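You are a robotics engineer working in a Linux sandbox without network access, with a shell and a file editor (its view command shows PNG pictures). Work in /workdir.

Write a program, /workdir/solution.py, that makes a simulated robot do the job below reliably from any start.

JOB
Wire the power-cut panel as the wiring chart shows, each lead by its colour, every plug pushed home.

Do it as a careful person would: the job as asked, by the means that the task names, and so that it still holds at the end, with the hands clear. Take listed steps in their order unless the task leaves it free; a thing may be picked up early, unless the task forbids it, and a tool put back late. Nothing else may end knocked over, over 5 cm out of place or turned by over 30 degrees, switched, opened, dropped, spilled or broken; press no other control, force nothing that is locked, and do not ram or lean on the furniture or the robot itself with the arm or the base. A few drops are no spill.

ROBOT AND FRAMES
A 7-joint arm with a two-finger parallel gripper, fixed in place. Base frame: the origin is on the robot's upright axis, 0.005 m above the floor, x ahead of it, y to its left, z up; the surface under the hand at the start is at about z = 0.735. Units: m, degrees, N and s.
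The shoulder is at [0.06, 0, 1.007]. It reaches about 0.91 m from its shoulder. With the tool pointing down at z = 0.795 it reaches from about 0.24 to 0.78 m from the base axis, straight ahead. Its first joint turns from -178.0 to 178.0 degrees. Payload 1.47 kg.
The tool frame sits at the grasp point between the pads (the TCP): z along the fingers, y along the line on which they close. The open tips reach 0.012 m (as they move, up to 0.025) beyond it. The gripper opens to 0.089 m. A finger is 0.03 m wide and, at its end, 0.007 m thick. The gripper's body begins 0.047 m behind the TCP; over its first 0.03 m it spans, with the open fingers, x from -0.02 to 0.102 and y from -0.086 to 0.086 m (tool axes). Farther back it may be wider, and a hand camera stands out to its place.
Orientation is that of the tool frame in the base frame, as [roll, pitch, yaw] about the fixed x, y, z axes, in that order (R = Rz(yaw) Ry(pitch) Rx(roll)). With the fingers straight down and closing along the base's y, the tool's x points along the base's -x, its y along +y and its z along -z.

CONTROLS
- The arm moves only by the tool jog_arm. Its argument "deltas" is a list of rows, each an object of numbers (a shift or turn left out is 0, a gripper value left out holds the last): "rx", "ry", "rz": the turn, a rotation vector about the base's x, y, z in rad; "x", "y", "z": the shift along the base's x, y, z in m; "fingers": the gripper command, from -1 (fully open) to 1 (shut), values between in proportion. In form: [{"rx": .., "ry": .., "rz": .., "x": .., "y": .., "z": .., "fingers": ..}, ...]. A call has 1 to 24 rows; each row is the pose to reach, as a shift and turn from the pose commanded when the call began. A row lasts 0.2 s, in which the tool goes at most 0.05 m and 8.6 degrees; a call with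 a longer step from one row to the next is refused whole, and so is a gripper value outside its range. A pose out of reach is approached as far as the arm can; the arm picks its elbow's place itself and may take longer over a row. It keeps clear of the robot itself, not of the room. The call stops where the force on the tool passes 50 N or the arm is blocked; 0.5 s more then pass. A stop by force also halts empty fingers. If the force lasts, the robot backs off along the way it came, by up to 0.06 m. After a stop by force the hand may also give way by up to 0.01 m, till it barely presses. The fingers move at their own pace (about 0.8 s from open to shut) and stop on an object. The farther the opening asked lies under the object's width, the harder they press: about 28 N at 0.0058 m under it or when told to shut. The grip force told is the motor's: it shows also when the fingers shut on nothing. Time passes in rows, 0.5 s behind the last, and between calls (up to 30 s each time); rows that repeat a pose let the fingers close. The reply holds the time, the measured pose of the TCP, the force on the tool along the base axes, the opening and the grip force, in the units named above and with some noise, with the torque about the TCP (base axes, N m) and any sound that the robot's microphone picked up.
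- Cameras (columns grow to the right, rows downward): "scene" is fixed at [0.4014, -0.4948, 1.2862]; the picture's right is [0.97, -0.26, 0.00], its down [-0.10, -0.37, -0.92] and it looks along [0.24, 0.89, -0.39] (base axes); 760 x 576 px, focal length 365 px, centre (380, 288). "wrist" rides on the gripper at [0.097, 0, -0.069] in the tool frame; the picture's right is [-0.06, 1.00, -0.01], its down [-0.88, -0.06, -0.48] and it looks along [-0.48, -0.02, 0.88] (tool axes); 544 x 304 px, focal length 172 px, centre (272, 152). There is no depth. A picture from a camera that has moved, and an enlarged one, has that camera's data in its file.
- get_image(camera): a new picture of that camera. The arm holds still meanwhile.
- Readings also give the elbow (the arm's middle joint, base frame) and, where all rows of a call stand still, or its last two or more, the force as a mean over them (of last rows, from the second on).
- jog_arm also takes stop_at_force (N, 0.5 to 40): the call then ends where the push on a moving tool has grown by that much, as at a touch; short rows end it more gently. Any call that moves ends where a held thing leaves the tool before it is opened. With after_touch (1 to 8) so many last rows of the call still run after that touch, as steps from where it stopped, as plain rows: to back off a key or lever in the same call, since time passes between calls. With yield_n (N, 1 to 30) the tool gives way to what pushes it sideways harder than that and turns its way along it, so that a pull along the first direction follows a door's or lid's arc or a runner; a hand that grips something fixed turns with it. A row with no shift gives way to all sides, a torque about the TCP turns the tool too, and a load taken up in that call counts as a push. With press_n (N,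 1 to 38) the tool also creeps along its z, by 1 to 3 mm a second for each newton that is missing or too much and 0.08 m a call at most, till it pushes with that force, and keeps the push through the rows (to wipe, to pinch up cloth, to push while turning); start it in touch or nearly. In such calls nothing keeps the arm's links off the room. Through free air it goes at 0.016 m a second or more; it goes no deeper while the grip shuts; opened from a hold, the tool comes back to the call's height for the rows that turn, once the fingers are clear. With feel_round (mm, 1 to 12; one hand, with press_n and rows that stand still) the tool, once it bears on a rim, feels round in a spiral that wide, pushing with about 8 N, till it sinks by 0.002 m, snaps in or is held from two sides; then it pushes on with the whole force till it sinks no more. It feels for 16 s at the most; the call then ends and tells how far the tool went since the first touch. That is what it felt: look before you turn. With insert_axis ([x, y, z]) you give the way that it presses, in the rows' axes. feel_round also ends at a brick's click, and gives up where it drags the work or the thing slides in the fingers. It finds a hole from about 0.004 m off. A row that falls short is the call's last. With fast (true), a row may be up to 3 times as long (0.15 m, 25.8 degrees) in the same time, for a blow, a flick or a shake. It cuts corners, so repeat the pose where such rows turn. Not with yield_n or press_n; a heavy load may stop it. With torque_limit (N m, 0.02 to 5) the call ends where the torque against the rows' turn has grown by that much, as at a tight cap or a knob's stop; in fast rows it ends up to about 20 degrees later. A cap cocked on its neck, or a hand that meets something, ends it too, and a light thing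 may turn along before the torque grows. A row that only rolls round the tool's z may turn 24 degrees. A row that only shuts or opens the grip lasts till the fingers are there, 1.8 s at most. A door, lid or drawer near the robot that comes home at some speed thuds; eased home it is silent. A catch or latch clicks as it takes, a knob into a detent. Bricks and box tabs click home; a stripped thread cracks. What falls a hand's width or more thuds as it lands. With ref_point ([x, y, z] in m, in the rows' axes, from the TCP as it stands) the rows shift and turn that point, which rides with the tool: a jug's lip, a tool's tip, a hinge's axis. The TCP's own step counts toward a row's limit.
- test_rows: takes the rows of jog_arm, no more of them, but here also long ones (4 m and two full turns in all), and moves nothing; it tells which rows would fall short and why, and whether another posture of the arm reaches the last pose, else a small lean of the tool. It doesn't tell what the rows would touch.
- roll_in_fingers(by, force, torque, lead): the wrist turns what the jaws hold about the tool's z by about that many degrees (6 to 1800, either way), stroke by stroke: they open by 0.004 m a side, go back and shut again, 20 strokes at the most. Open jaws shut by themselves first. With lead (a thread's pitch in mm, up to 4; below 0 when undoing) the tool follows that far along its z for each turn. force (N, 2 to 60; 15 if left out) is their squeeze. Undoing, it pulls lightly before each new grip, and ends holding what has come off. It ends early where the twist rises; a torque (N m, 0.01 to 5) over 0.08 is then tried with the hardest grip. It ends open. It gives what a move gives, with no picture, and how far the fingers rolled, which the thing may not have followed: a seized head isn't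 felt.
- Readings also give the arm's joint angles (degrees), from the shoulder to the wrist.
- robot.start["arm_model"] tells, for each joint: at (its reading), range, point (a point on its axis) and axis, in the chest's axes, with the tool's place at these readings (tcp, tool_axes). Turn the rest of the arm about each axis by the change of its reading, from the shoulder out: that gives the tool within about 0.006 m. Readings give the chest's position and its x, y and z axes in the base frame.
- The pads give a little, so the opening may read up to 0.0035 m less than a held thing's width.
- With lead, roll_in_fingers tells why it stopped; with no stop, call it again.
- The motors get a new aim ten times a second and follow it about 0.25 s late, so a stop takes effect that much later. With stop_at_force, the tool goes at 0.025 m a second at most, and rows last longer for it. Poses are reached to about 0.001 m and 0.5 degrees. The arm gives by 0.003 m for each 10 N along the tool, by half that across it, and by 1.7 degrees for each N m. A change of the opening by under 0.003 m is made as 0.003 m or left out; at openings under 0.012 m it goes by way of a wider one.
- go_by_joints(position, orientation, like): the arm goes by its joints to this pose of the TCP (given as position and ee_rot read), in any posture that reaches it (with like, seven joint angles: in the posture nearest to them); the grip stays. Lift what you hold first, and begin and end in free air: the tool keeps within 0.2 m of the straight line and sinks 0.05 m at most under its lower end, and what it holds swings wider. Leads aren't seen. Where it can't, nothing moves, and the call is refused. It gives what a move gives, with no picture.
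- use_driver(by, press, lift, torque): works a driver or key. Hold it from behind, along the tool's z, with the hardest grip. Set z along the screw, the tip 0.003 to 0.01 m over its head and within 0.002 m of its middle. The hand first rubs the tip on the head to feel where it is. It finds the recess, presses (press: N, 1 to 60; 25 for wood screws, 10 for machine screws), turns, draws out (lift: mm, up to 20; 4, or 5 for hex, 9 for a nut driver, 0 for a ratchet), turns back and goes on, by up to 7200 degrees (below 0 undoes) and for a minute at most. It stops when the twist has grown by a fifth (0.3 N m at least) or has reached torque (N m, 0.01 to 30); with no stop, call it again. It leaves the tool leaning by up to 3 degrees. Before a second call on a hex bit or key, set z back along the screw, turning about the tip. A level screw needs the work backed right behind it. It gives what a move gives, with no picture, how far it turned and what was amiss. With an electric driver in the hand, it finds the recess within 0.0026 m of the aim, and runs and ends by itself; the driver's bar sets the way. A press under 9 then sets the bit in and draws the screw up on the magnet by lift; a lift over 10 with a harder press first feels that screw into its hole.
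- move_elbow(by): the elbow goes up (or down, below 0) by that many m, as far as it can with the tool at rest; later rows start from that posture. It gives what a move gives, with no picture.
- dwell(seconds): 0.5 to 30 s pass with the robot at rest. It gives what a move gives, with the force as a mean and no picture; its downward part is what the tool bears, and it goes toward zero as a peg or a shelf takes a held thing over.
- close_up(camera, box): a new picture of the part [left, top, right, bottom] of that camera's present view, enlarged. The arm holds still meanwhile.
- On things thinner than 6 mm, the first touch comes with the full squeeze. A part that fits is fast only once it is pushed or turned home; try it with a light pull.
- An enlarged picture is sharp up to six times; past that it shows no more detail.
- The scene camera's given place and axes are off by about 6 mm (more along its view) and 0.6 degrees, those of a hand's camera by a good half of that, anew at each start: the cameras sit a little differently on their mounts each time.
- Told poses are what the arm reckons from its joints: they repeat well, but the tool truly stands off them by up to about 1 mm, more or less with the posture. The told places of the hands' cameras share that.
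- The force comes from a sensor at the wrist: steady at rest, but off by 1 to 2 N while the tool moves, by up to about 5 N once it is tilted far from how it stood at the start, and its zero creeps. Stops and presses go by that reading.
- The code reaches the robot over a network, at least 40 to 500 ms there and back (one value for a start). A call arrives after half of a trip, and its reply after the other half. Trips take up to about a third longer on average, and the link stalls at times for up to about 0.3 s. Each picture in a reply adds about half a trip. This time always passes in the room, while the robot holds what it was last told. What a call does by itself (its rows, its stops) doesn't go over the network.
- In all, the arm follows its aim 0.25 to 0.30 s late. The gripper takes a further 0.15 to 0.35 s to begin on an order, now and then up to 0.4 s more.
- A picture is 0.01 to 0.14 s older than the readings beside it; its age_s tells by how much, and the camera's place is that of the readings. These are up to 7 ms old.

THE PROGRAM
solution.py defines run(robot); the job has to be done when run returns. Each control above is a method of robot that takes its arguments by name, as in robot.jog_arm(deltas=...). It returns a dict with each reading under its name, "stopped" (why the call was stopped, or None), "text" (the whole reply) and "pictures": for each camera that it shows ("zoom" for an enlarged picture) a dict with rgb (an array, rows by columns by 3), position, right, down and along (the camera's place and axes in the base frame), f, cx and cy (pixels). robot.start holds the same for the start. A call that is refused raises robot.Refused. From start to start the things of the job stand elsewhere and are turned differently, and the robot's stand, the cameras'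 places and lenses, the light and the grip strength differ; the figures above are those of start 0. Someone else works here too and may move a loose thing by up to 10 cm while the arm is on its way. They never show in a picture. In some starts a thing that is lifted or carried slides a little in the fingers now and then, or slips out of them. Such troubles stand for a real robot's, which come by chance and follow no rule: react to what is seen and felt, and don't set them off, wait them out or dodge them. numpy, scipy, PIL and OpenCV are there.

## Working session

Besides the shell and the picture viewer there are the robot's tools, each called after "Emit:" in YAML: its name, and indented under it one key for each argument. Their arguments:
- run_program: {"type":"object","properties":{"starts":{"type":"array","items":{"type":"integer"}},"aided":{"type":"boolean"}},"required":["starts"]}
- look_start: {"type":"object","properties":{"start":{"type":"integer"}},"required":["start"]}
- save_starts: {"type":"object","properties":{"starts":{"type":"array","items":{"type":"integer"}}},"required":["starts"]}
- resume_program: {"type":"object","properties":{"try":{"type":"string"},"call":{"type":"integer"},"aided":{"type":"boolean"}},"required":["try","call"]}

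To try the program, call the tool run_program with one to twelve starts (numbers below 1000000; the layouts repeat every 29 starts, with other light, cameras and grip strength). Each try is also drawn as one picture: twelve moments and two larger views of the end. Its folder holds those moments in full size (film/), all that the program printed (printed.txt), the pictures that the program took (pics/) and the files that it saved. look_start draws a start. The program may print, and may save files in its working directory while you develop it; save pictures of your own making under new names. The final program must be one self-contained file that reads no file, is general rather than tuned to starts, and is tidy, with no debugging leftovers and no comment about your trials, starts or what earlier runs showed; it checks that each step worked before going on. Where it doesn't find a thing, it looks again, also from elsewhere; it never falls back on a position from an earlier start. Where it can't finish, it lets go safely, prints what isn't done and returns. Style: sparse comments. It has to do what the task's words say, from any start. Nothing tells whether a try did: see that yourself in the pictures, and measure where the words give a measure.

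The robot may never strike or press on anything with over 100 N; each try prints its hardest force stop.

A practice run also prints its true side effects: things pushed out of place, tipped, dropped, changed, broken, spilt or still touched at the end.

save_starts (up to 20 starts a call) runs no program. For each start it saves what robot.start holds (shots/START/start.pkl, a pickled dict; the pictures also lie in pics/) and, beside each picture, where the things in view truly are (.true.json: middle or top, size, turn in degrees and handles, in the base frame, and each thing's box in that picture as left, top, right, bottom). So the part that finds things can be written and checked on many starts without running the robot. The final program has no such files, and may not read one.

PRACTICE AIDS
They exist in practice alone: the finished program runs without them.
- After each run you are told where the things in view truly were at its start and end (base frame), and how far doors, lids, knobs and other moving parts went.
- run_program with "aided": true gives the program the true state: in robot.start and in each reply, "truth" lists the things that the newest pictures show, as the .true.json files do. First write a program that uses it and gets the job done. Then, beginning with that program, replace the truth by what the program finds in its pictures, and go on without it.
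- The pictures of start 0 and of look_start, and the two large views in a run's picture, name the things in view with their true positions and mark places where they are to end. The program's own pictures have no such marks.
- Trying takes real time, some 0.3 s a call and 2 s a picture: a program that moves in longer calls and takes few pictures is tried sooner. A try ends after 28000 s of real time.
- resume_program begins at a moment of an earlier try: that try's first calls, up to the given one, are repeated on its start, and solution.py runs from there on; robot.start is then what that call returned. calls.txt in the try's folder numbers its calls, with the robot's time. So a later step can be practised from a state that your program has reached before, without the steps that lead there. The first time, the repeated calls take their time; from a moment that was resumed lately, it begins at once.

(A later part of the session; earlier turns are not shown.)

```bash
cd /workdir && cat src/e_job.py src/z_main.py src/z_dev.py
```

```text
# ---------------------------------------------------------------- the job

LAMP = np.array([0.76, 0.0, 0.0])
CARRY_HEIGHT = 0.085
SEARCH = 2.2 * MM * np.array([(0, 0), (0, 1), (0, -1), (1, 0.5), (-1, 0.5), (1, -0.5), (-1, -0.5), (0, 2), (0, -2)])


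def cord_path(socket, end, end_yaw, handle):
    """About where a cord will lie between a socket and its other end."""
    t = np.linspace(0, 1, 40)[:, None]
    a, d = socket * [1, 1, 0] - 0.03 * Y, end * [1, 1, 0] - 0.02 * heading(end_yaw)
    b, c = a - handle * Y, d - handle * heading(end_yaw)
    return (1 - t) ** 3 * a + 3 * t * (1 - t) ** 2 * b + 3 * t ** 2 * (1 - t) * c + t ** 3 * d


class Wiring:
    def __init__(self, arm, sockets):
        self.arm, self.sockets = arm, sockets
        self.filled = set()
        self.table, self.loose = None, []
        self.failures = dict.fromkeys(SOCKETS, 0)

    def open_sockets(self, colour):
        return [socket for socket in CHART[colour] if socket not in self.filled]

    # ---- looking

    def loose_plugs(self, table, colour):
        seated = [self.sockets[socket] * [1, 1, 0] for socket in CHART[colour] if socket in self.filled]
        return [plug for plug in table.plugs(colour)
                if not any(np.linalg.norm(plug.pos - place) < 0.035 and abs(plug.yaw % 180 - 90) < 30 for place in seated)]

    def survey(self):
        """Maps the table and pairs each loose plug with its socket."""
        arm, views = self.arm, []
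        for x in np.linspace(0, 0.78, 5)[::1 if arm.pos[0] < 0.35 else -1]:
            arm.camera_to(np.array([x, -0.11, 0.33]), 0, 18, opening=0.02)
            views.append(arm.look(np.array([x, -0.11, 0]), arm.zoom_for(0.5, 0.33)))
        self.table, self.loose = TableMap(views, (-0.12, -0.25), (0.91, 0)), []
        for colour in CHART:
            sockets = self.open_sockets(colour)
            plugs = self.loose_plugs(self.table, colour)[:len(sockets)] if sockets else []
            plugs.sort(key=lambda plug: (-plug.width, plug.pos[0]))
            if len(plugs) == 1 and len(sockets) == 2 and plugs[0].yaw < 90:
                sockets.reverse()
            self.loose += zip(plugs, sockets)

    def look_closer(self, spot):
        self.arm.camera_to(spot * [1, 1, 0] + 0.23 * Z, 90, 18)
        view = self.arm.look(spot, self.arm.zoom_for(0.28, 0.23))
        return TableMap([view], spot - 0.08, spot + 0.08)

    def touch_table(self):
        """Sets the frame's height by touch, and with it the camera's place along the hand."""
        arm, points = self.arm, self.table.points
        room = ndimage.distance_transform_edt((self.table.others(None) < 0.3) & on_table(points, 0.01))
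        spot = points.reshape(-1, 3)[(np.minimum(room, 28) - 10 * abs(points[..., 0] - 0.33)).argmax()] * [1, 1, 0]
        grip = grip_at(spot, 90, 0, 0.013)
        arm.move(grip.pos + 0.08 * Z, 90, 0, opening=grip.opening)
        arm.move(grip.pos + 0.012 * Z, 90, 0, settle=2)
        if arm.shift(-0.02 * Z, step=0.9 * MM, stop_at_force=2):
            raise GiveUp("the table is not where it was seen")
        offset = (arm.pos[2] - grip.pos[2] - 0.2 * MM) * Z
        arm.reframe(offset)
        arm.camera_error[:3] -= offset @ arm.camera.axes
        arm.shift(0.1 * Z)

    # ---- planning

    def obstacles(self, spare=None):
        parts = [PANEL] + [self.sockets[socket] + block((-0.008, -0.045, 0), (0.008, 0, 0.007)) for socket in self.filled]
        for plug, _ in self.loose:
            if spare is None or plug.colour != spare.colour or np.linalg.norm(plug.pos - spare.pos) > 0.01:
                half = plug.width / 2
                parts.append(plug.pos + block((-0.014, -half, 0.012), (0.018, half, 0.012)) @ turned(plug.yaw).T)
        return np.vstack(parts)

    def plug_grip(self, plug, socket, table, obstacles):
        """A grip on the plug that also serves at its socket, or None."""
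        pose, others, half = [*plug.pos[:2], plug.yaw], table.others(plug.colour), plug.width / 2
        if table.read(others, pose, np.arange(-16, 12) * MM, [-2 * MM, 2 * MM]).max(1).min() > 0.5:
            return None
        beside = np.outer([-1, 1], half + np.arange(0, 12) * MM).ravel()
        crowded = table.read(others, pose, np.arange(-19, 13) * MM, beside).max() > 0.5
        for lean in LEANS:
            grip = grip_at(plug.pos + (4 * MM if crowded else 1.3 * MM) * Z, plug.yaw, lean, plug.width + 7 * MM)
            at_socket = grip_at(self.sockets[socket], 90, lean, 0)
            if in_reach(self.arm, grip) and in_reach(self.arm, at_socket) and hand_fits(grip, obstacles):
                return grip
        return None

    def in_the_way(self, plug, socket):
        off = plug.pos - self.sockets[socket]
        return abs(off[0]) < 0.04 and off[1] > -0.08

    def hindrance(self, plug, socket):
        """How much it would get in the way of the rest to put this plug in now."""
        place, cost = self.sockets[socket], 0.0
        mate = next((p for p, _ in self.loose if p.colour == plug.colour and p is not plug), None)
        if mate:
            path = cord_path(place, mate.pos, mate.yaw, 0.1)
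            cost += 8 * max(0, np.linalg.norm(plug.pos - mate.pos) - np.linalg.norm(place - mate.pos) - 0.05)
        else:
            fixed = next((self.sockets[s] for s in CHART[plug.colour] if s != socket), LAMP)
            path = cord_path(place, fixed, 90, 0.1 if fixed is LAMP else 0.15)
        for other, its_socket in self.loose:
            if other is not plug:
                cost += 3 * self.in_the_way(other, socket)
            if other.colour != plug.colour:
                ends = [self.sockets[s][0] for s in CHART[other.colour]]
                passes = (other.pos[0] - place[0]) * (self.sockets[its_socket][0] - place[0]) < 0
                cost += 2 * (passes and np.ptp(ends) < 0.2)
                cost += 0.6 * (np.linalg.norm(path - other.pos, axis=1).min() < 0.025)
                cost += 0.3 * (not mate and path[:, 0].min() < other.pos[0] < path[:, 0].max())
        return cost

    def choose(self):
        def cost(task):
            awkward = self.plug_grip(*task, self.table, self.obstacles(task[0])) is None
            return self.failures[task[1]] * 0.5 + (min(1.5, 0.5 + self.hindrance(*task)) if awkward else self.hindrance(*task))

        return min(self.loose, key=cost)

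    # ---- handling

    def take(self, grip):
        """Comes down into a grip and shuts the fingers; tells whether the way was free."""
        arm = self.arm
        arm.move(grip.pos + 0.085 * Z, *grip[1:4], opening=grip.opening)
        arm.move(grip.pos + 0.035 * Z, *grip[1:4], settle=1)
        arm.move(grip.pos, *grip[1:4], step=3 * MM, stop_at_force=5)
        if arm.pos[2] > grip.pos[2] + 3 * MM:
            return False
        arm.fingers(0)
        return True

    def let_go(self):
        self.arm.fingers(max(0.013, self.arm.opening + 7 * MM))
        self.arm.shift(0.03 * Z, step=0.01)
        self.arm.shift(max(0, 0.15 - self.arm.pos[2]) * Z)

    def wire(self, plug, socket):
        """One try at putting a plug in its socket, or at laying it where that can be done."""
        arm = self.arm
        close = self.look_closer(plug.pos)
        again = [p for p in self.loose_plugs(close, plug.colour) if np.linalg.norm(p.pos - plug.pos) < 0.01]
        if not again:
            return False
        plug = again[0]
        grip = self.plug_grip(plug, socket, close, self.obstacles(plug))
        if grip is None:
            return self.move_clear(plug, socket)
        kind = SOCKETS[socket][0]
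        if not self.take(grip) or abs(arm.opening - kind.width) > 1.0 * MM:
            self.let_go()
            return False
        held = (plug.pos + kind.height / 2 * Z - arm.pos) @ arm.axes * [1, 0, 1]
        mouth = self.sockets[socket] - (BODY / 2 + kind.tip) * Y - hand_axes(90, grip.lean) @ held
        before = np.array([mouth[0], mouth[1] - 0.02, CARRY_HEIGHT])
        arm.shift((CARRY_HEIGHT - arm.pos[2]) * Z, step=0.015)
        arm.move(arm.pos + (before - arm.pos) * [0.4, 0.2, 1], 90, grip.lean, step=0.02)
        arm.move(before, 90, grip.lean, step=0.02, settle=1)
        self.check_held(plug.colour, kind, held, grip.lean)
        done = self.push_home(mouth, kind, grip.lean)
        if done:
            self.filled.add(socket)
        else:
            arm.move(before, 90, grip.lean)
            arm.move(np.array([before[0], -0.1, grip.pos[2] + 0.005]), 90, grip.lean, step=0.01)
        self.let_go()
        return done

    def check_held(self, colour, kind, held, lean):
        pass

    def push_home(self, mouth, kind, lean):
        """Feels for the socket round the place where the tip meets the face, and pushes till the plug snaps in."""
        arm = self.arm
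        for aside, up in SEARCH:
            start = mouth + [aside, -3 * MM, up]
            arm.move(start - 2 * MM * Y, 90, lean, step=0.01, settle=1)
            arm.move(start, 90, lean, settle=2)
            free, advance = arm.force, np.zeros(3)
            step = 8 * MM * Y
            for _ in range(16):
                arm.shift(step, step=2 * MM, settle=2)
                advance += step
                load, depth = arm.force - free, arm.pos[1] - mouth[1]
                self.trace(load, arm.pos - mouth)
                if "snap" in arm.reply["text"]:
                    arm.shift(arm.pos - start - advance, step=3 * MM, settle=2)
                    self.trace(arm.force - free, arm.pos - mouth)
                    return True
                if -load[1] > (40 if depth > 3 * MM else 14) or arm.reply["stopped"]:
                    break
                step = 2.5 * MM * Y + 0.15 * MM * load * [1, 0, 1]
            arm.shift(-advance, step=4 * MM, settle=1)
        return False

    def lead_grips(self, plug):
        """Grips on a plug or its cord, the nearest to the plug first."""
        table = self.table
        others, obstacles = table.others(plug.colour), self.obstacles(plug)
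        poses = table.cord(plug.colour)
        distances = np.linalg.norm(poses[:, :2] - plug.pos[:2], axis=1)
        crowd = table.read(others, poses, np.arange(-17, 18, 2) * MM, np.arange(-13, 14, 2) * MM).max((1, 2))
        if table.read(others, [*plug.pos[:2], plug.yaw], np.arange(-16, 16) * MM, [0]).max() < 0.5:
            for roll in (0, 14, -14):
                for lean in (0, 14, 28):
                    for yaw in (plug.yaw, plug.yaw + 180):
                        grip = grip_at(plug.pos + MM * Z, yaw, lean, plug.width + 6 * MM, roll)
                        if not (roll and lean) and in_reach(self.arm, grip) and hand_fits(grip, obstacles):
                            yield grip
        obstacles = self.obstacles()
        for i in np.argsort(distances):
            if distances[i] > 0.036 and crowd[i] < 0.45:
                for lean in (0, 14, 28):
                    for yaw in (poses[i, 2], poses[i, 2] + 180):
                        grip = grip_at(np.r_[poses[i, :2], 0.5 * MM] + 3 * MM * heading(yaw), yaw, lean, 0.013)
                        if in_reach(self.arm, grip) and hand_fits(grip, obstacles):
                            yield grip

    def clear_place(self, plug, socket, grip):
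        """Where the hand should take its grip so that the plug lies free, or None."""
        others, obstacles = self.table.others(plug.colour), self.obstacles(plug)
        poses = np.array([(plug.pos[0] + x, y, 90 + wrap(plug.yaw + turn - 90)) for x in np.arange(-0.08, 0.081, 0.01)
                          for y in np.arange(-0.16, -0.06, 0.008) for turn in range(-75, 76, 15)])
        shifts, turns = poses[:, :2] - plug.pos[:2], wrap(poses[:, 2] - plug.yaw)
        crowd = self.table.read(others, poses, np.arange(-28, 29, 2) * MM, np.arange(-22, 23, 2) * MM).mean((1, 2))
        costs = (np.linalg.norm(shifts, axis=1) + 2 * np.maximum(0, shifts @ heading(plug.yaw)[:2] + 0.01)
                 + 0.0012 * abs(turns) + 0.8 * crowd)
        wanted = [s for _, s in self.loose if s != socket]
        for i in np.argsort(costs):
            laid = plug._replace(pos=np.r_[poses[i, :2], 0], yaw=poses[i, 2])
            there = grip._replace(pos=laid.pos + turned(turns[i]) @ (grip.pos - plug.pos), yaw=grip.yaw + turns[i])
            if (on_table(laid.pos, 0.035) and on_table(there.pos) and abs(there.yaw - 90) < 180
                    and not any(self.in_the_way(laid, s) for s in wanted)
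                    and in_reach(self.arm, there) and hand_fits(there, obstacles)
                    and self.plug_grip(laid, socket, self.table, obstacles)):
                return there
        return None

    def move_clear(self, plug, socket):
        arm = self.arm
        for grip in islice(self.lead_grips(plug), 6):
            there = self.clear_place(plug, socket, grip)
            if there:
                held = self.take(grip) and arm.opening > 1.5 * MM
                if held:
                    arm.shift(0.025 * Z, step=0.01)
                    arm.move(there.pos + 0.025 * Z, *there[1:4], step=0.01, stop_at_force=8)
                    arm.shift(-0.022 * Z, step=0.004, stop_at_force=4)
                self.let_go()
                return held
        return False

    def work(self):
        self.survey()
        self.touch_table()
        for _ in range(24):
            if not any(self.open_sockets(colour) for colour in CHART) or not self.loose:
                return
            plug, socket = self.choose()
            if not self.wire(plug, socket):
                self.failures[socket] += 1
            self.survey()


def run(robot):
    arm = Arm(robot)
    job = Wiring(arm, locate_panel(arm))
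    arm.shift(0.1 * Z)
    arm.unwind(np.array([0.55, -0.15, 0.25]), 45, 18)
    job.work()


# ======== development logging
import pickle
np.set_printoptions(precision=1, suppress=True, linewidth=200)
LOG = []; DATA = {'held': [], 'maps': []}; BRIEF = []
def log(*a): LOG.append(' '.join(str(x) for x in a))
def P(p): return '%s%d(%.0f,%.0f,%.0f;%.2f)' % (p.colour, p.width * 1000 + .5, p.pos[0] * 1e3, p.pos[1] * 1e3, p.yaw, p.score)
def tplugs(arm, truth, colour):
    out = []
    for t in truth or []:
        if t['name'] == colour + ' plug':
            y = t['yaw'] + 90 - np.degrees(np.arctan2(arm.frame[1, 0], arm.frame[0, 0]))
            c = arm.frame.T @ (np.array(t['centre']) - arm.origin) + heading(y) * (0.048 - t['size'][2]) / 2
            out.append((c, round(wrap(y)), t['tilt'], t['foot_top_z']))
    return out
def wrapm(name, after, before=None):
    f = getattr(Wiring, name)
    def g(self, *a, **k):
        if before: before(self, *a, **k)
        r = f(self, *a, **k)
        if after: after(self, r, *a, **k)
        return r
    setattr(Wiring, name, g)
def _survey(s, r):
    n = len(DATA['maps'])
    im = np.clip(np.exp(s.table.contrast) * 140, 0, 255).astype(np.uint8)[::-1, :, ::-1].copy()
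    for p, so in s.loose:
        q = [(p.pos + turned(p.yaw) @ [a, b, 0] - s.table.corner) * 1000 for a, b in ((-.016, -.011), (-.016, .011), (.016, .011), (.034, 0), (.016, -.011))]
        cv2.polylines(im, [np.array([(x, im.shape[0] - 1 - y) for x, y, _ in q]).round().astype(np.int32)], True, (255, 0, 255), 1)
    cv2.putText(im, str(n), (4, 16), 0, 0.6, (0, 255, 255), 2)
    DATA['maps'].append(im)
    log('--- survey', n, 't=%.0f' % s.arm.reply['t'], 'elbow %.2f' % s.arm.reply['elbow'][2], ' '.join(P(p) for p, _ in s.loose))
wrapm('survey', _survey)
wrapm('touch_table', lambda s, r: log('table', s.arm.origin * 1000, s.arm.camera_error * 1000, 'shoulder', s.arm.shoulder * 1000))
wrapm('choose', lambda s, r: log('choose', P(r[0]), r[1], {so: round(float(s.hindrance(p, so)), 1) for p, so in s.loose}))
def _wire(s, r, p, so):
    log('wire', so, r); BRIEF.append(so.split()[0][0] + so.split(' ', 1)[1].replace(' ', '')[:4] + ('' if so in s.filled else '~' if r else '!'))
wrapm('wire', _wire)
wrapm('move_clear', lambda s, r, p, so: log('move_clear', P(p), r))
wrapm('clear_place', lambda s, r, *a: log('  place', r and (r.pos * 1000, r[1:])))
wrapm('take', lambda s, r, g: log('  take', g.pos * 1000, np.array(g[1:4]), r, 'off', (s.arm.pos - g.pos) * 1000, 'o %.1f' % (s.arm.opening * 1000), s.arm.force))
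Wiring.trace = lambda s, load, off: log('    push', off * 1000, load, 'snap' in s.arm.reply['text'], s.arm.angles, 'o %.1f' % (s.arm.opening * 1000))
def _held(s, r, colour, kind, held, lean):
    arm = s.arm; c = arm.pos + arm.axes @ held
    v = arm.look(c, 4)
    t = tplugs(arm, arm.robot.get_image(camera='wrist').get('truth'), colour)
    t = min(t, key=lambda q: np.linalg.norm(q[0] - c)) if t else None
    log('  held', r, t and ((t[0] - c) * 1000, t[1:]), 'o %.1f' % (arm.opening * 1000))
    DATA['held'].append(dict(view=dict(v.__dict__, rgb=v.rgb.astype(np.uint8)), c=c, colour=colour, kind=tuple(kind), t=t, lean=lean, pos=arm.pos, axes=arm.axes))
wrapm('check_held', _held)
_jog = Arm.jog
def jog(self, steps, *a, **k):
    r = _jog(self, steps, *a, **k)
    heard = [l for l in self.reply['text'].split('\n') if l.startswith('heard') and 'snap' not in l]
    if not r or heard: log('      !', str(self.reply['stopped'])[:110], heard, self.pos * 1000, self.force)
    return r
Arm.jog = jog
_run = run
def run(robot):
    import traceback
    try: _run(robot)
    except Exception: log(traceback.format_exc()); print(traceback.format_exc()[-600:])
    open('log.txt', 'w').write('\n'.join(LOG) + '\n')
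    maps = DATA.pop('maps')
    for i in range(0, len(maps), 6): cv2.imwrite('maps%d.png' % (i // 6), np.vstack(maps[i:i + 6]))
    pickle.dump(DATA, open('data.pkl', 'wb'))
    print(' '.join(BRIEF))
```

```bash
cd /workdir && cat dev.py t7.py t10.py; ls; ls runs
```

```text
import json,pickle,numpy as np,cv2
from scipy.spatial.transform import Rotation as Ro
np.set_printoptions(precision=4,suppress=True,linewidth=200)
def proj(c,P):
    d=np.asarray(P,float)-c['position']
    z=d@np.array(c['along'])
    return np.stack([c['cx']+c['f']*(d@np.array(c['right']))/z,c['cy']+c['f']*(d@np.array(c['down']))/z],-1),z
def ray(c,u,v):
    return np.array(c['along'])+np.array(c['right'])*(u-c['cx'])/c['f']+np.array(c['down'])*(v-c['cy'])/c['f']
def back(c,u,v,z):
    d=ray(c,u,v);p=np.array(c['position']);return p+d*(z-p[2])/d[2]
def ortho(c,o,ex,ey,w,h,res):
    X,Y=np.meshgrid(np.arange(w)*res,np.arange(h)*res)
    P=np.array(o)+X[...,None]*np.array(ex)+Y[...,None]*np.array(ey)
    uv,z=proj(c,P);uv[z<0.01]=-1e4
    uv=uv.astype(np.float32)-0.5
    return cv2.remap(np.ascontiguousarray(c['rgb']),uv[...,0],uv[...,1],cv2.INTER_CUBIC)
def start(i): return pickle.load(open(f'shots/{i}/start.pkl','rb'))
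def truth(i):
    out=[]
    for cam in ['scene','wrist']:
        for t in json.load(open(f'shots/{i}/pics/000_{cam}.true.json'))['things']:
            if not any(t['name']==o['name'] and t['centre']==o['centre'] for o in out): out.append(t)
    return out
def load(path):
    c=json.load(open(path.replace('.png','.json')));c['rgb']=cv2.imread(path)[...,::-1].copy()
    for k in ['position','right','down','along']: c[k]=np.array(c[k])
    return c
def save(n,rgb): cv2.imwrite('pics/'+n+'.png',np.ascontiguousarray(rgb[...,::-1]) if rgb.ndim==3 else rgb)
def grid(ims,n):
    ims=list(ims)
    while len(ims)%n: ims.append(ims[0]*0)
    return np.vstack([np.hstack(ims[i:i+n]) for i in range(0,len(ims),n)])
def hd(y): return np.array([np.cos(np.radians(y)),np.sin(np.radians(y)),0])
Z=np.array([0,0,1.])
def mkview(d):
    import lib
    v=lib.View.__new__(lib.View);v.__dict__.update(d);v.rgb=v.rgb.astype(np.float32);return v
def u8(a): return np.clip(np.nan_to_num(a),0,255).astype(np.uint8)

def dataset(f):
    """tops in the refined panel frame (z=0 at true table), truth plugs in that frame"""
    import lib,re
    d=pickle.load(open(f,'rb'));u,s=pickle.load(open('sock.pkl','rb'))[f]
    k=int(re.search(r'start(\d+)',f).group(1))
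    tr=[t for t in truth(k) if 'plug' in t['name']]
    tz=np.median([t['foot_top_z'][0] for t in tr])
    o=u[0].copy();yaw=np.degrees(np.arctan2(u[1,1],u[1,0]))
    sh=o[2]-(tz-d['origin'][2]);o[2]=tz-d['origin'][2]
    tops=[mkview(v).reframe(o,lib.turned(yaw)) for v in d['tops']]
    O=d['origin']+d['frame']@o;F=d['frame']@lib.turned(yaw)
    fy=np.degrees(np.arctan2(F[1,0],F[0,0]))
    pl=[]
    for t in tr:
        y=t['yaw']+90-fy;c=F.T@(np.array(t['centre'])-O)
        tip=t['size'][2]-0.038
        pl.append((t['name'].split()[0],c+hd(y)*(0.01-tip)/2,lib.wrap(y),t['size'][:2]))
    return k,tops,pl,sh
import dev,pickle,numpy as np,glob,cv2,time
from lib import *
for f in sorted(glob.glob('runs/00[89]*/data.pkl')):
    k,tops,pl,sh=dev.dataset(f)
    t=time.time();m=TableMap(tops,(-0.12,-0.25),(0.92,0.0));t1=time.time()-t
    s=''
    for c in CHART:
        for p in m.plugs(c)[:len(CHART[c])+1]:
            tr=[q for q in pl if q[0]==c and np.linalg.norm((q[1]-p.pos)[:2])<0.02]
            if tr:
                d=turned(tr[0][2]).T@(p.pos-tr[0][1])*1000
                s+=' %s%d %.2f(%.1f %.1f %.0f)'%(c[:3],p.width*1000+.5,p.score,d[0],d[1],wrap(p.yaw-tr[0][2]))
            else: s+=' %s%d %.2f[%.2f %.2f %.0f]'%(c[:3].upper(),p.width*1000+.5,p.score,*p.pos[:2],p.yaw)
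    print(k,'%.1f %.1f'%(t1,time.time()-t),s)
import dev,pickle,numpy as np,glob,cv2,time,sys
from lib import *
ims=[]
for f in sorted(glob.glob('runs/014*/data.pkl')):
    for h in pickle.load(open(f,'rb'))['held']:
        v=dev.mkview(h['view']);im=dev.u8(v.rgb).copy();k=Kind(*h['kind'])
        for a in (-1,1):
            for b,c in ((-1,1),(1,1),(1,-1)):
                p=v.project(h['c']+[a*k.width/2,b*0.014,c*k.height/2]);cv2.circle(im,tuple(int(round(x)) for x in p),2,(255,0,255),-1)
        ims.append(im[:,182:362])
dev.save('m1',dev.grid(ims,8))
ba1.py
build.sh
cal0.npy
dev.py
exp_base.py
g1.py
lib.py
pics
runs
shots
sock.pkl
solution.py
src
start0
t1.py
t10.py
t2.py
t3.py
t4.py
t5.py
t6.py
t7.py
t8.py
t9.py
tools_ov.py
003_start0
004_start0
005_start0
006_start0
007_start0
007_start3
008_start0
008_start1
008_start10
008_start11
008_start2
008_start3
008_start4
008_start5
008_start6
008_start7
008_start8
008_start9
009_start0
009_start1
009_start10
009_start13
009_start8
010_start0
010_start2
010_start3
011_start0
011_start2
011_start3
011_start6
012_start0
013_start0
014_start0
014_start1
```

```bash
cd /workdir && ls runs/014_start0 && cat runs/014_start0/log.txt | cut -c1-260 | head -120
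```

```text
calls.txt
data.pkl
film
film.png
log.txt
maps0.png
maps1.png
maps2.png
pics
printed.txt
solution.py
--- survey 0 t=57 elbow 1.16 red12(30,-175,202;0.84) red12(506,-192,26;0.82) black12(56,-27,146;0.59) black12(360,-27,20;0.86) yellow15(-19,-109,197;0.76) yellow15(276,-93,9;0.84) blue15(177,-148,187;0.86) blue15(796,-146,-36;0.87) white17(452,-98,159;0.87) wh
      ! stopped in row 16: the force on the tool changed by as much as was asked; the commanded pose now lies on the r [] [ 329.2 -164.7   26. ] [-0.1 -0.1  0.3]
table [ 86.9 667.7 735.2] [-4.1 -4.   2.6  0.2 -1.8 -2.7] shoulder [ 332.7 -579.5  271.9]
choose white12(700,-43,16;0.72) phone POWER {'terminal POWER': 2.6, 'battery 9 V': 4.8, 'router POWER': 3.8, 'battery 12 V': 0.6, 'terminal LAN': 3.6, 'router WAN': 2.5, 'router LAN 2': 5.2, 'phone LAN': 3.2, 'battery USB': 3.6, 'phone POWER': 0.2, 'battery LI
  take [687.1 -48.5  30.4] [15.8 32.   0. ] True off [-0.1 -0.4  0.8] o 12.0 [ 0.   0.1 -0.2]
  held None (array([-0.7, -1.2,  1.6]), (90, 88, [0.789, 0.803])) o 12.0
    push [-0.1  3.8 -0.3] [-1.2 -4.3  0.9] False [90.2 31.8  0.3] o 12.0
    push [ 0.   4.4 -0.1] [-1.5 -7.2  1.2] False [90.1 31.6  0.3] o 12.0
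    push [ 0.1  6.  -0.2] [-1.4 -9.6  2.3] False [90.1 31.4  0.4] o 12.0
    push [ 0.3  6.8 -0. ] [ -2.4 -13.3   3.8] False [90.2 31.2  0.5] o 12.0
    push [ 0.2  9.9 -0. ] [ -1.9 -12.    2.8] True [90.1 31.3  0.4] o 12.0
    push [ 0.3  9.7 -0.4] [-1.7 -2.1  0.2] False [90.2 31.9  0.4] o 12.0
wire phone POWER True
--- survey 1 t=116 elbow 1.16 red12(30,-174,201;0.84) red12(506,-192,25;0.82) black12(56,-26,146;0.63) black12(360,-27,20;0.87) yellow15(-19,-109,196;0.76) yellow15(276,-92,9;0.84) blue15(177,-148,185;0.85) blue15(796,-147,-36;0.86) white17(460,-102,100;0.91) 
choose green12(470,-11,165;0.79) battery LIGHT {'terminal POWER': 2.6, 'battery 9 V': 4.8, 'router POWER': 3.7, 'battery 12 V': 0.6, 'terminal LAN': 3.6, 'router WAN': 2.5, 'router LAN 2': 5.2, 'phone LAN': 1.2, 'battery USB': 4.2, 'battery LIGHT': 0.3}
  place (array([567.1, -84.1,  29.6]), (np.float64(156.0), 28, 0.0, 0.013))
  take [527.1 -30.1  29.6] [156.  28.   0.] True off [-0.3 -0.2 -0.3] o 2.8 [-0.6  0.   0.7]
move_clear green12(470,-10,165;0.82) True
wire battery LIGHT True
--- survey 2 t=157 elbow 1.16 red12(30,-175,202;0.82) red12(506,-192,26;0.80) black12(56,-26,146;0.61) black12(360,-27,20;0.87) yellow15(-19,-109,196;0.77) yellow15(276,-93,9;0.84) blue15(177,-149,186;0.84) blue15(796,-147,-34;0.88) white17(460,-101,105;0.86) 
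choose green12(512,-60,158;0.81) battery LIGHT {'terminal POWER': 2.6, 'battery 9 V': 4.8, 'router POWER': 3.8, 'battery 12 V': 0.6, 'terminal LAN': 3.6, 'router WAN': 2.5, 'router LAN 2': 5.2, 'phone LAN': 1.2, 'battery USB': 0.6, 'battery LIGHT': 0.3}
  take [516.6 -62.8  28.1] [158.2   8.    0. ] True off [-0.5  0.4  0.4] o 12.0 [-0.1  0.   0.3]
  held None None o 12.0
    push [-0.1  3.2  0. ] [-0.5 -5.3  1.7] False [89.9  7.7  0.1] o 12.0
    push [-0.2  4.3 -0.1] [-0.7 -7.3  1.3] False [89.9  7.5  0.1] o 12.0
    push [-0.3  5.4  0. ] [ -0.4 -11.2   2.8] False [89.9  7.3  0. ] o 12.0
    push [-0.2  8.5 -0.2] [ -1.  -10.6   2.3] True [90.   7.3  0.1] o 12.0
    push [-0.2  8.4 -0.5] [-0.1 -0.6 -0.2] False [89.9  7.9  0.1] o 12.0
wire battery LIGHT True
--- survey 3 t=204 elbow 1.15 red12(30,-175,202;0.83) red12(506,-192,25;0.81) black12(56,-27,146;0.60) black12(360,-27,20;0.87) yellow15(-19,-109,197;0.76) yellow15(276,-93,9;0.85) blue15(176,-149,186;0.85) blue15(796,-147,-34;0.87) white17(460,-101,105;0.86)
choose white17(460,-101,105;0.86) battery USB {'terminal POWER': 2.6, 'battery 9 V': 4.8, 'router POWER': 3.7, 'battery 12 V': 0.6, 'terminal LAN': 3.6, 'router WAN': 2.5, 'router LAN 2': 5.2, 'phone LAN': 1.2, 'battery USB': 0.3}
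  take [ 461.4 -107.6   30.8] [105.   8.   0.] True off [0.  0.8 0.1] o 16.8 [-0.2 -0.3  0.2]
  held None (array([-1. ,  0.4,  0.9]), (90, 86, [0.788, 0.801])) o 16.8
    push [-0.2  2.3  0.7] [-0.7 -8.6  3.1] False [89.8  7.5 -0.2] o 16.8
    push [-0.4  4.   0.7] [ -0. -11.   4.] False [89.7  7.3 -0.3] o 16.8
    push [-0.4  4.6  0.8] [  0.3 -15.3   4.5] False [89.7  7.  -0.3] o 16.8
    push [-0.4  7.3  0.6] [ -0.3 -16.3   3.9] True [89.7  7.1 -0.2] o 16.8
    push [-0.4  7.   0.2] [ 0.1 -0.7 -1.5] False [89.7  7.9 -0.3] o 16.8
wire battery USB True
--- survey 4 t=248 elbow 1.15 red12(30,-175,202;0.82) red12(506,-192,24;0.78) black12(56,-27,146;0.61) black12(360,-27,20;0.87) yellow15(-19,-109,196;0.76) yellow15(276,-93,9;0.85) blue15(176,-148,185;0.84) blue15(796,-147,-34;0.88)
choose blue15(796,-147,-34;0.88) phone LAN {'terminal POWER': 2.6, 'battery 9 V': 4.8, 'router POWER': 3.8, 'battery 12 V': 0.6, 'terminal LAN': 3.6, 'router WAN': 2.5, 'router LAN 2': 4.6, 'phone LAN': 0.6}
  take [ 790.5 -142.7   28.1] [-34.5   8.    0. ] True off [ 0.3 -0.2  0.3] o 14.8 [0.2 0.2 0.2]
  held None (array([ 0.3, -0.2,  0.5]), (90, 91, [0.792, 0.805])) o 15.2
    push [-0.3  3.6 -0.4] [-0.7 -3.9 -0.1] False [89.9  7.5  0.2] o 15.2
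    push [-0.2  6.1 -0.5] [-0.6 -3.9 -0.4] False [89.9  7.5  0.2] o 15.2
    push [-0.4  7.7 -0.4] [-1.7 -8.1  1.9] False [89.9  7.4  0.2] o 15.2
    push [-0.2  8.6 -0.3] [ -1.4 -10.5   1.6] False [89.9  7.2  0.2] o 15.2
    push [-0.2  8.7 -0.1] [ -2.  -15.8   3. ] False [89.9  6.9  0.2] o 14.8
    push [-0.2 12.9 -0.3] [ -2.1 -14.6   2.3] True [90.   7.2  0. ] o 14.8
    push [-0.2 13.3 -0.6] [ 0.3 -0.7 -0.6] False [90.   7.9 -0. ] o 14.8
wire phone LAN True
--- survey 5 t=304 elbow 1.14 red12(30,-175,202;0.84) red12(509,-196,21;0.75) black12(56,-26,146;0.62) black12(360,-27,20;0.88) yellow15(-19,-109,196;0.77) yellow15(276,-93,9;0.84) blue15(168,-149,183;0.82)
choose black12(360,-27,20;0.88) battery 12 V {'terminal POWER': 2.6, 'battery 9 V': 4.8, 'router POWER': 3.7, 'battery 12 V': 0.6, 'terminal LAN': 3.6, 'router WAN': 2.5, 'router LAN 2': 5.5}
  place (array([357.4, -94.7,  29.1]), (np.float64(21.0), 0, 14, 0.018000000000000002))
  take [357.4 -33.2  29.1] [21.  0. 14.] True off [0.3 0.3 0.1] o 13.2 [-0.4 -0.1  0.4]
move_clear black12(358,-26,21;0.72) True
wire battery 12 V True
--- survey 6 t=340 elbow 1.14 red12(30,-175,202;0.83) red12(510,-195,22;0.78) black12(54,-26,154;0.68) black12(361,-88,12;0.84) yellow15(-19,-109,197;0.76) yellow15(276,-93,10;0.86) blue15(167,-150,182;0.82)
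choose black12(361,-88,12;0.84) battery 12 V {'terminal POWER': 2.6, 'battery 9 V': 1.8, 'router POWER': 3.6, 'battery 12 V': 0.6, 'terminal LAN': 3.6, 'router WAN': 2.5, 'router LAN 2': 5.5}
  take [354.5 -89.   28.1] [11.2  8.   0. ] True off [0.8 0.1 0.3] o 12.0 [-0.3 -0.1  0.2]
  held None (array([-0.4,  0. , -0.1]), (89, 90, [0.791, 0.803])) o 12.0
    push [-0.6  2.7 -0.2] [ 0.4 -7.   2. ] False [90.4  7.6 -0. ] o 12.0
    push [-0.3  4.1 -0.1] [  0.2 -10.3   3.1] False [90.4  7.4  0. ] o 12.0
    push [-0.6  5.1 -0.2] [  0.7 -14.2   2.8] False [90.   7.3 -0.3] o 12.0
    push [-0.4  7.9 -0.1] [  0.  -14.4   2.4] False [90.1  7.3 -0.2] o 12.0
    push [-0.5  9.4 -0.1] [  0.5 -14.2   2. ] True [90.   7.2 -0.2] o 12.0
    push [-0.6  9.1 -0.5] [-0.2 -1.4 -0.3] False [89.9  8.1 -0.2] o 12.0
wire battery 12 V True
--- survey 7 t=389 elbow 1.14 red12(30,-175,202;0.84) red12(509,-195,22;0.74) black12(129,-62,151;0.73) yellow15(-20,-109,196;0.77) yellow15(276,-92,10;0.85) blue15(168,-149,184;0.85)
choose yellow15(-20,-109,196;0.77) terminal LAN {'terminal POWER': 2.6, 'battery 9 V': 1.8, 'router POWER': 2.9, 'terminal LAN': 0.0, 'router WAN': 6.1, 'router LAN 2': 5.2}
  take [ -12.4 -107.3   28.1] [195.8   8.    0. ] True off [ 0.5 -0.5  0.1] o 15.2 [ 0.  -0.3  0.2]
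  held None (array([-0.1,  0.7, -0.1]), (90, 90, [0.792, 0.805])) o 15.2
    push [-0.6  2.9 -0.2] [ 1.5 -4.2  1.9] False [90.   7.4 -0.2] o 15.2
    push [-0.5  5.7 -0.2] [ 0.5 -4.5  1.3] False [90.   7.4 -0.2] o 15.2
    push [-0.5  6.8 -0.2] [ 1.  -7.3  2.2] False [90.   7.2 -0.2] o 15.2
    push [-0.5  6.9  0. ] [  1.7 -10.7   2.1] False [90.1  7.  -0.2] o 15.2
    push [-0.7  9.6  0. ] [  1.5 -11.5   2. ] False [90.2  7.  -0.2] o 15.2
    push [-0.7 10.   0.2] [  3.3 -15.9   3.5] False [90.2  6.7 -0.3] o 14.8
    push [-0.5 12.8  0.1] [  3.2 -16.7   3.4] True [90.2  6.8 -0.3] o 14.8
    push [-0.6 12.5 -0.3] [-0.3 -0.8  0.1] False [90.   7.6 -0.1] o 14.8
wire terminal LAN True
--- survey 8 t=443 elbow 1.19 red12(30,-175,202;0.83) red12(509,-195,22;0.77) black12(142,-71,146;0.85) yellow15(255,-87,39;0.84) blue15(168,-149,182;0.81)
choose red12(30,-175,202;0.83) terminal POWER {'terminal POWER': 0.6, 'battery 9 V': 1.8, 'router POWER': 0.6, 'router WAN': 3.6, 'router LAN 2': 5.2}
  take [  37.2 -172.7   28.1] [201.   8.   0.] True off [-0.   1.   0.6] o 12.0 [-0.1 -0.   0.3]
  held None (array([-0.2, -0. , -0.9]), (90, 90, [0.791, 0.803])) o 12.0
    push [-0.6  3.   0.3] [ 1.2 -4.6  1.5] False [90.1  7.4 -0.2] o 12.0
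    push [-0.7  4.4  0.4] [ 1.9 -7.4  2.4] False [90.1  7.3 -0.3] o 12.0
    push [-0.7  5.3  0.4] [  3.8 -10.4   3.8] False [90.1  7.1 -0.4] o 12.0
    push [-0.7  7.3  0.5] [  2.9 -11.    2.2] False [90.2  7.  -0.3] o 12.0
    push [-0.7  9.1  0.5] [  2.3 -11.7   2.4] True [90.2  6.9 -0.3] o 12.0
    push [-0.7  8.8  0.2] [ 1.2 -3.   1.4] False [90.   7.5 -0.2] o 12.0
wire terminal POWER True
--- survey 9 t=496 elbow 1.25 red12(460,-204,-8;0.74) black12(143,-72,147;0.85) yellow15(256,-88,47;0.87) blue15(140,-201,185;0.77)
choose black12(143,-72,147;0.85) router POWER {'battery 9 V': 0.9, 'router POWER': 0.6, 'router WAN': 3.6, 'router LAN 2': 5.2}
  take [147.6 -74.9  28.1] [147.   8.   0.] True off [ 0.3 -0.5  0.1] o 12.0 [-0.2 -0.2  0.3]
  held None (array([-1.3, -0.6, -0.6]), (90, 89, [0.791, 0.804])) o 12.0
    push [ 0.1  3.6 -0.1] [-0.2 -3.4  1.1] False [90.   8.1 -0. ] o 12.0
    push [0.3 5.2 0.2] [-0.3 -7.   3. ] False [90.   7.7  0.1] o 12.0
    push [0.3 6.1 0.3] [ 0.1 -9.   2.5] False [90.   7.5  0. ] o 12.0
    push [0.2 9.  0.3] [ 0.  -9.9  2.8] False [90.1  7.4  0. ] o 12.0
    push [ 0.1 10.7  0.2] [ -0.3 -10.8   3.5] True [90.   7.4  0.1] o 12.0
    push [ 0.1 10.5  0. ] [-0.1 -0.9  0. ] False [90.   8.   0.1] o 12.0
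wire router POWER True
      ! stopped in row 14: the arm was blocked (arm near the robot's body); the commanded pose is now the measured one [] [ -46.7 -104.2  227.9] [-1.6 -0.9 -0.9]
--- survey 10 t=545 elbow 1.25 red12(460,-205,-8;0.75) yellow15(256,-89,47;0.73) blue15(140,-202,187;0.77)
choose yellow15(256,-89,47;0.73) router WAN {'battery 9 V': 0.6, 'router WAN': 0.0, 'router LAN 2': 3.2}
      ! stopped in row 12: the force on the tool changed by as much as was asked; the commanded pose now lies on the r [] [250.5 -92.7  34.7] [-1.2 -0.3  2.8]
  take [251.8 -93.3  30.8] [48.8  8.   0. ] False off [-1.4  0.6  3.9] o 22.0 [-1.2 -0.3  2.8]
wire router WAN False
--- survey 11 t=573 elbow 1.25 red12(460,-205,-9;0.75) yellow15(252,-86,54;0.81) blue15(140,-202,187;0.76)
choose yellow15(252,-86,54;0.81) router WAN {'battery 9 V': 0.6, 'router WAN': 0.0, 'router LAN 2': 3.2}
  take [249.  -90.6  30.8] [54.  8.  0.] True off [ 0.1 -0.1  0.6] o 15.2 [-0.6 -0.3  1.2]
      ! stopped in row 4: the held thing left the tool; the commanded pose is now the measured one ['heard: thud'] [249.  -90.1  85.5] [-0.6  0.1  0. ]
  held None (array([-81.8,  33.1, -26.7]), (90, 90, [0.762, 0.776])) o 0.0
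    push [-0.6  3.9 -0. ] [-0.  -0.1  0.2] False [89.9  8.  -0.2] o 0.0
    push [-0.2  6.9  0.3] [-0.1 -0.1 -0.1] False [89.9  8.  -0.2] o 0.0
    push [-0.1  9.2  0.3] [ 0.  -0.   0.1] False [89.9  8.  -0.2] o 0.0
    push [ 0.3 11.7  0.4] [-0.2 -0.1 -0. ] False [89.9  8.  -0.2] o 0.0
    push [-0.1 14.4  0.3] [ 0.1 -0.2  0.2] False [89.9  8.  -0.2] o 0.0
    push [-0.5 14.7  0.4] [ 1.2 -4.6  2.1] False [89.9  7.7 -0.3] o 0.0
```

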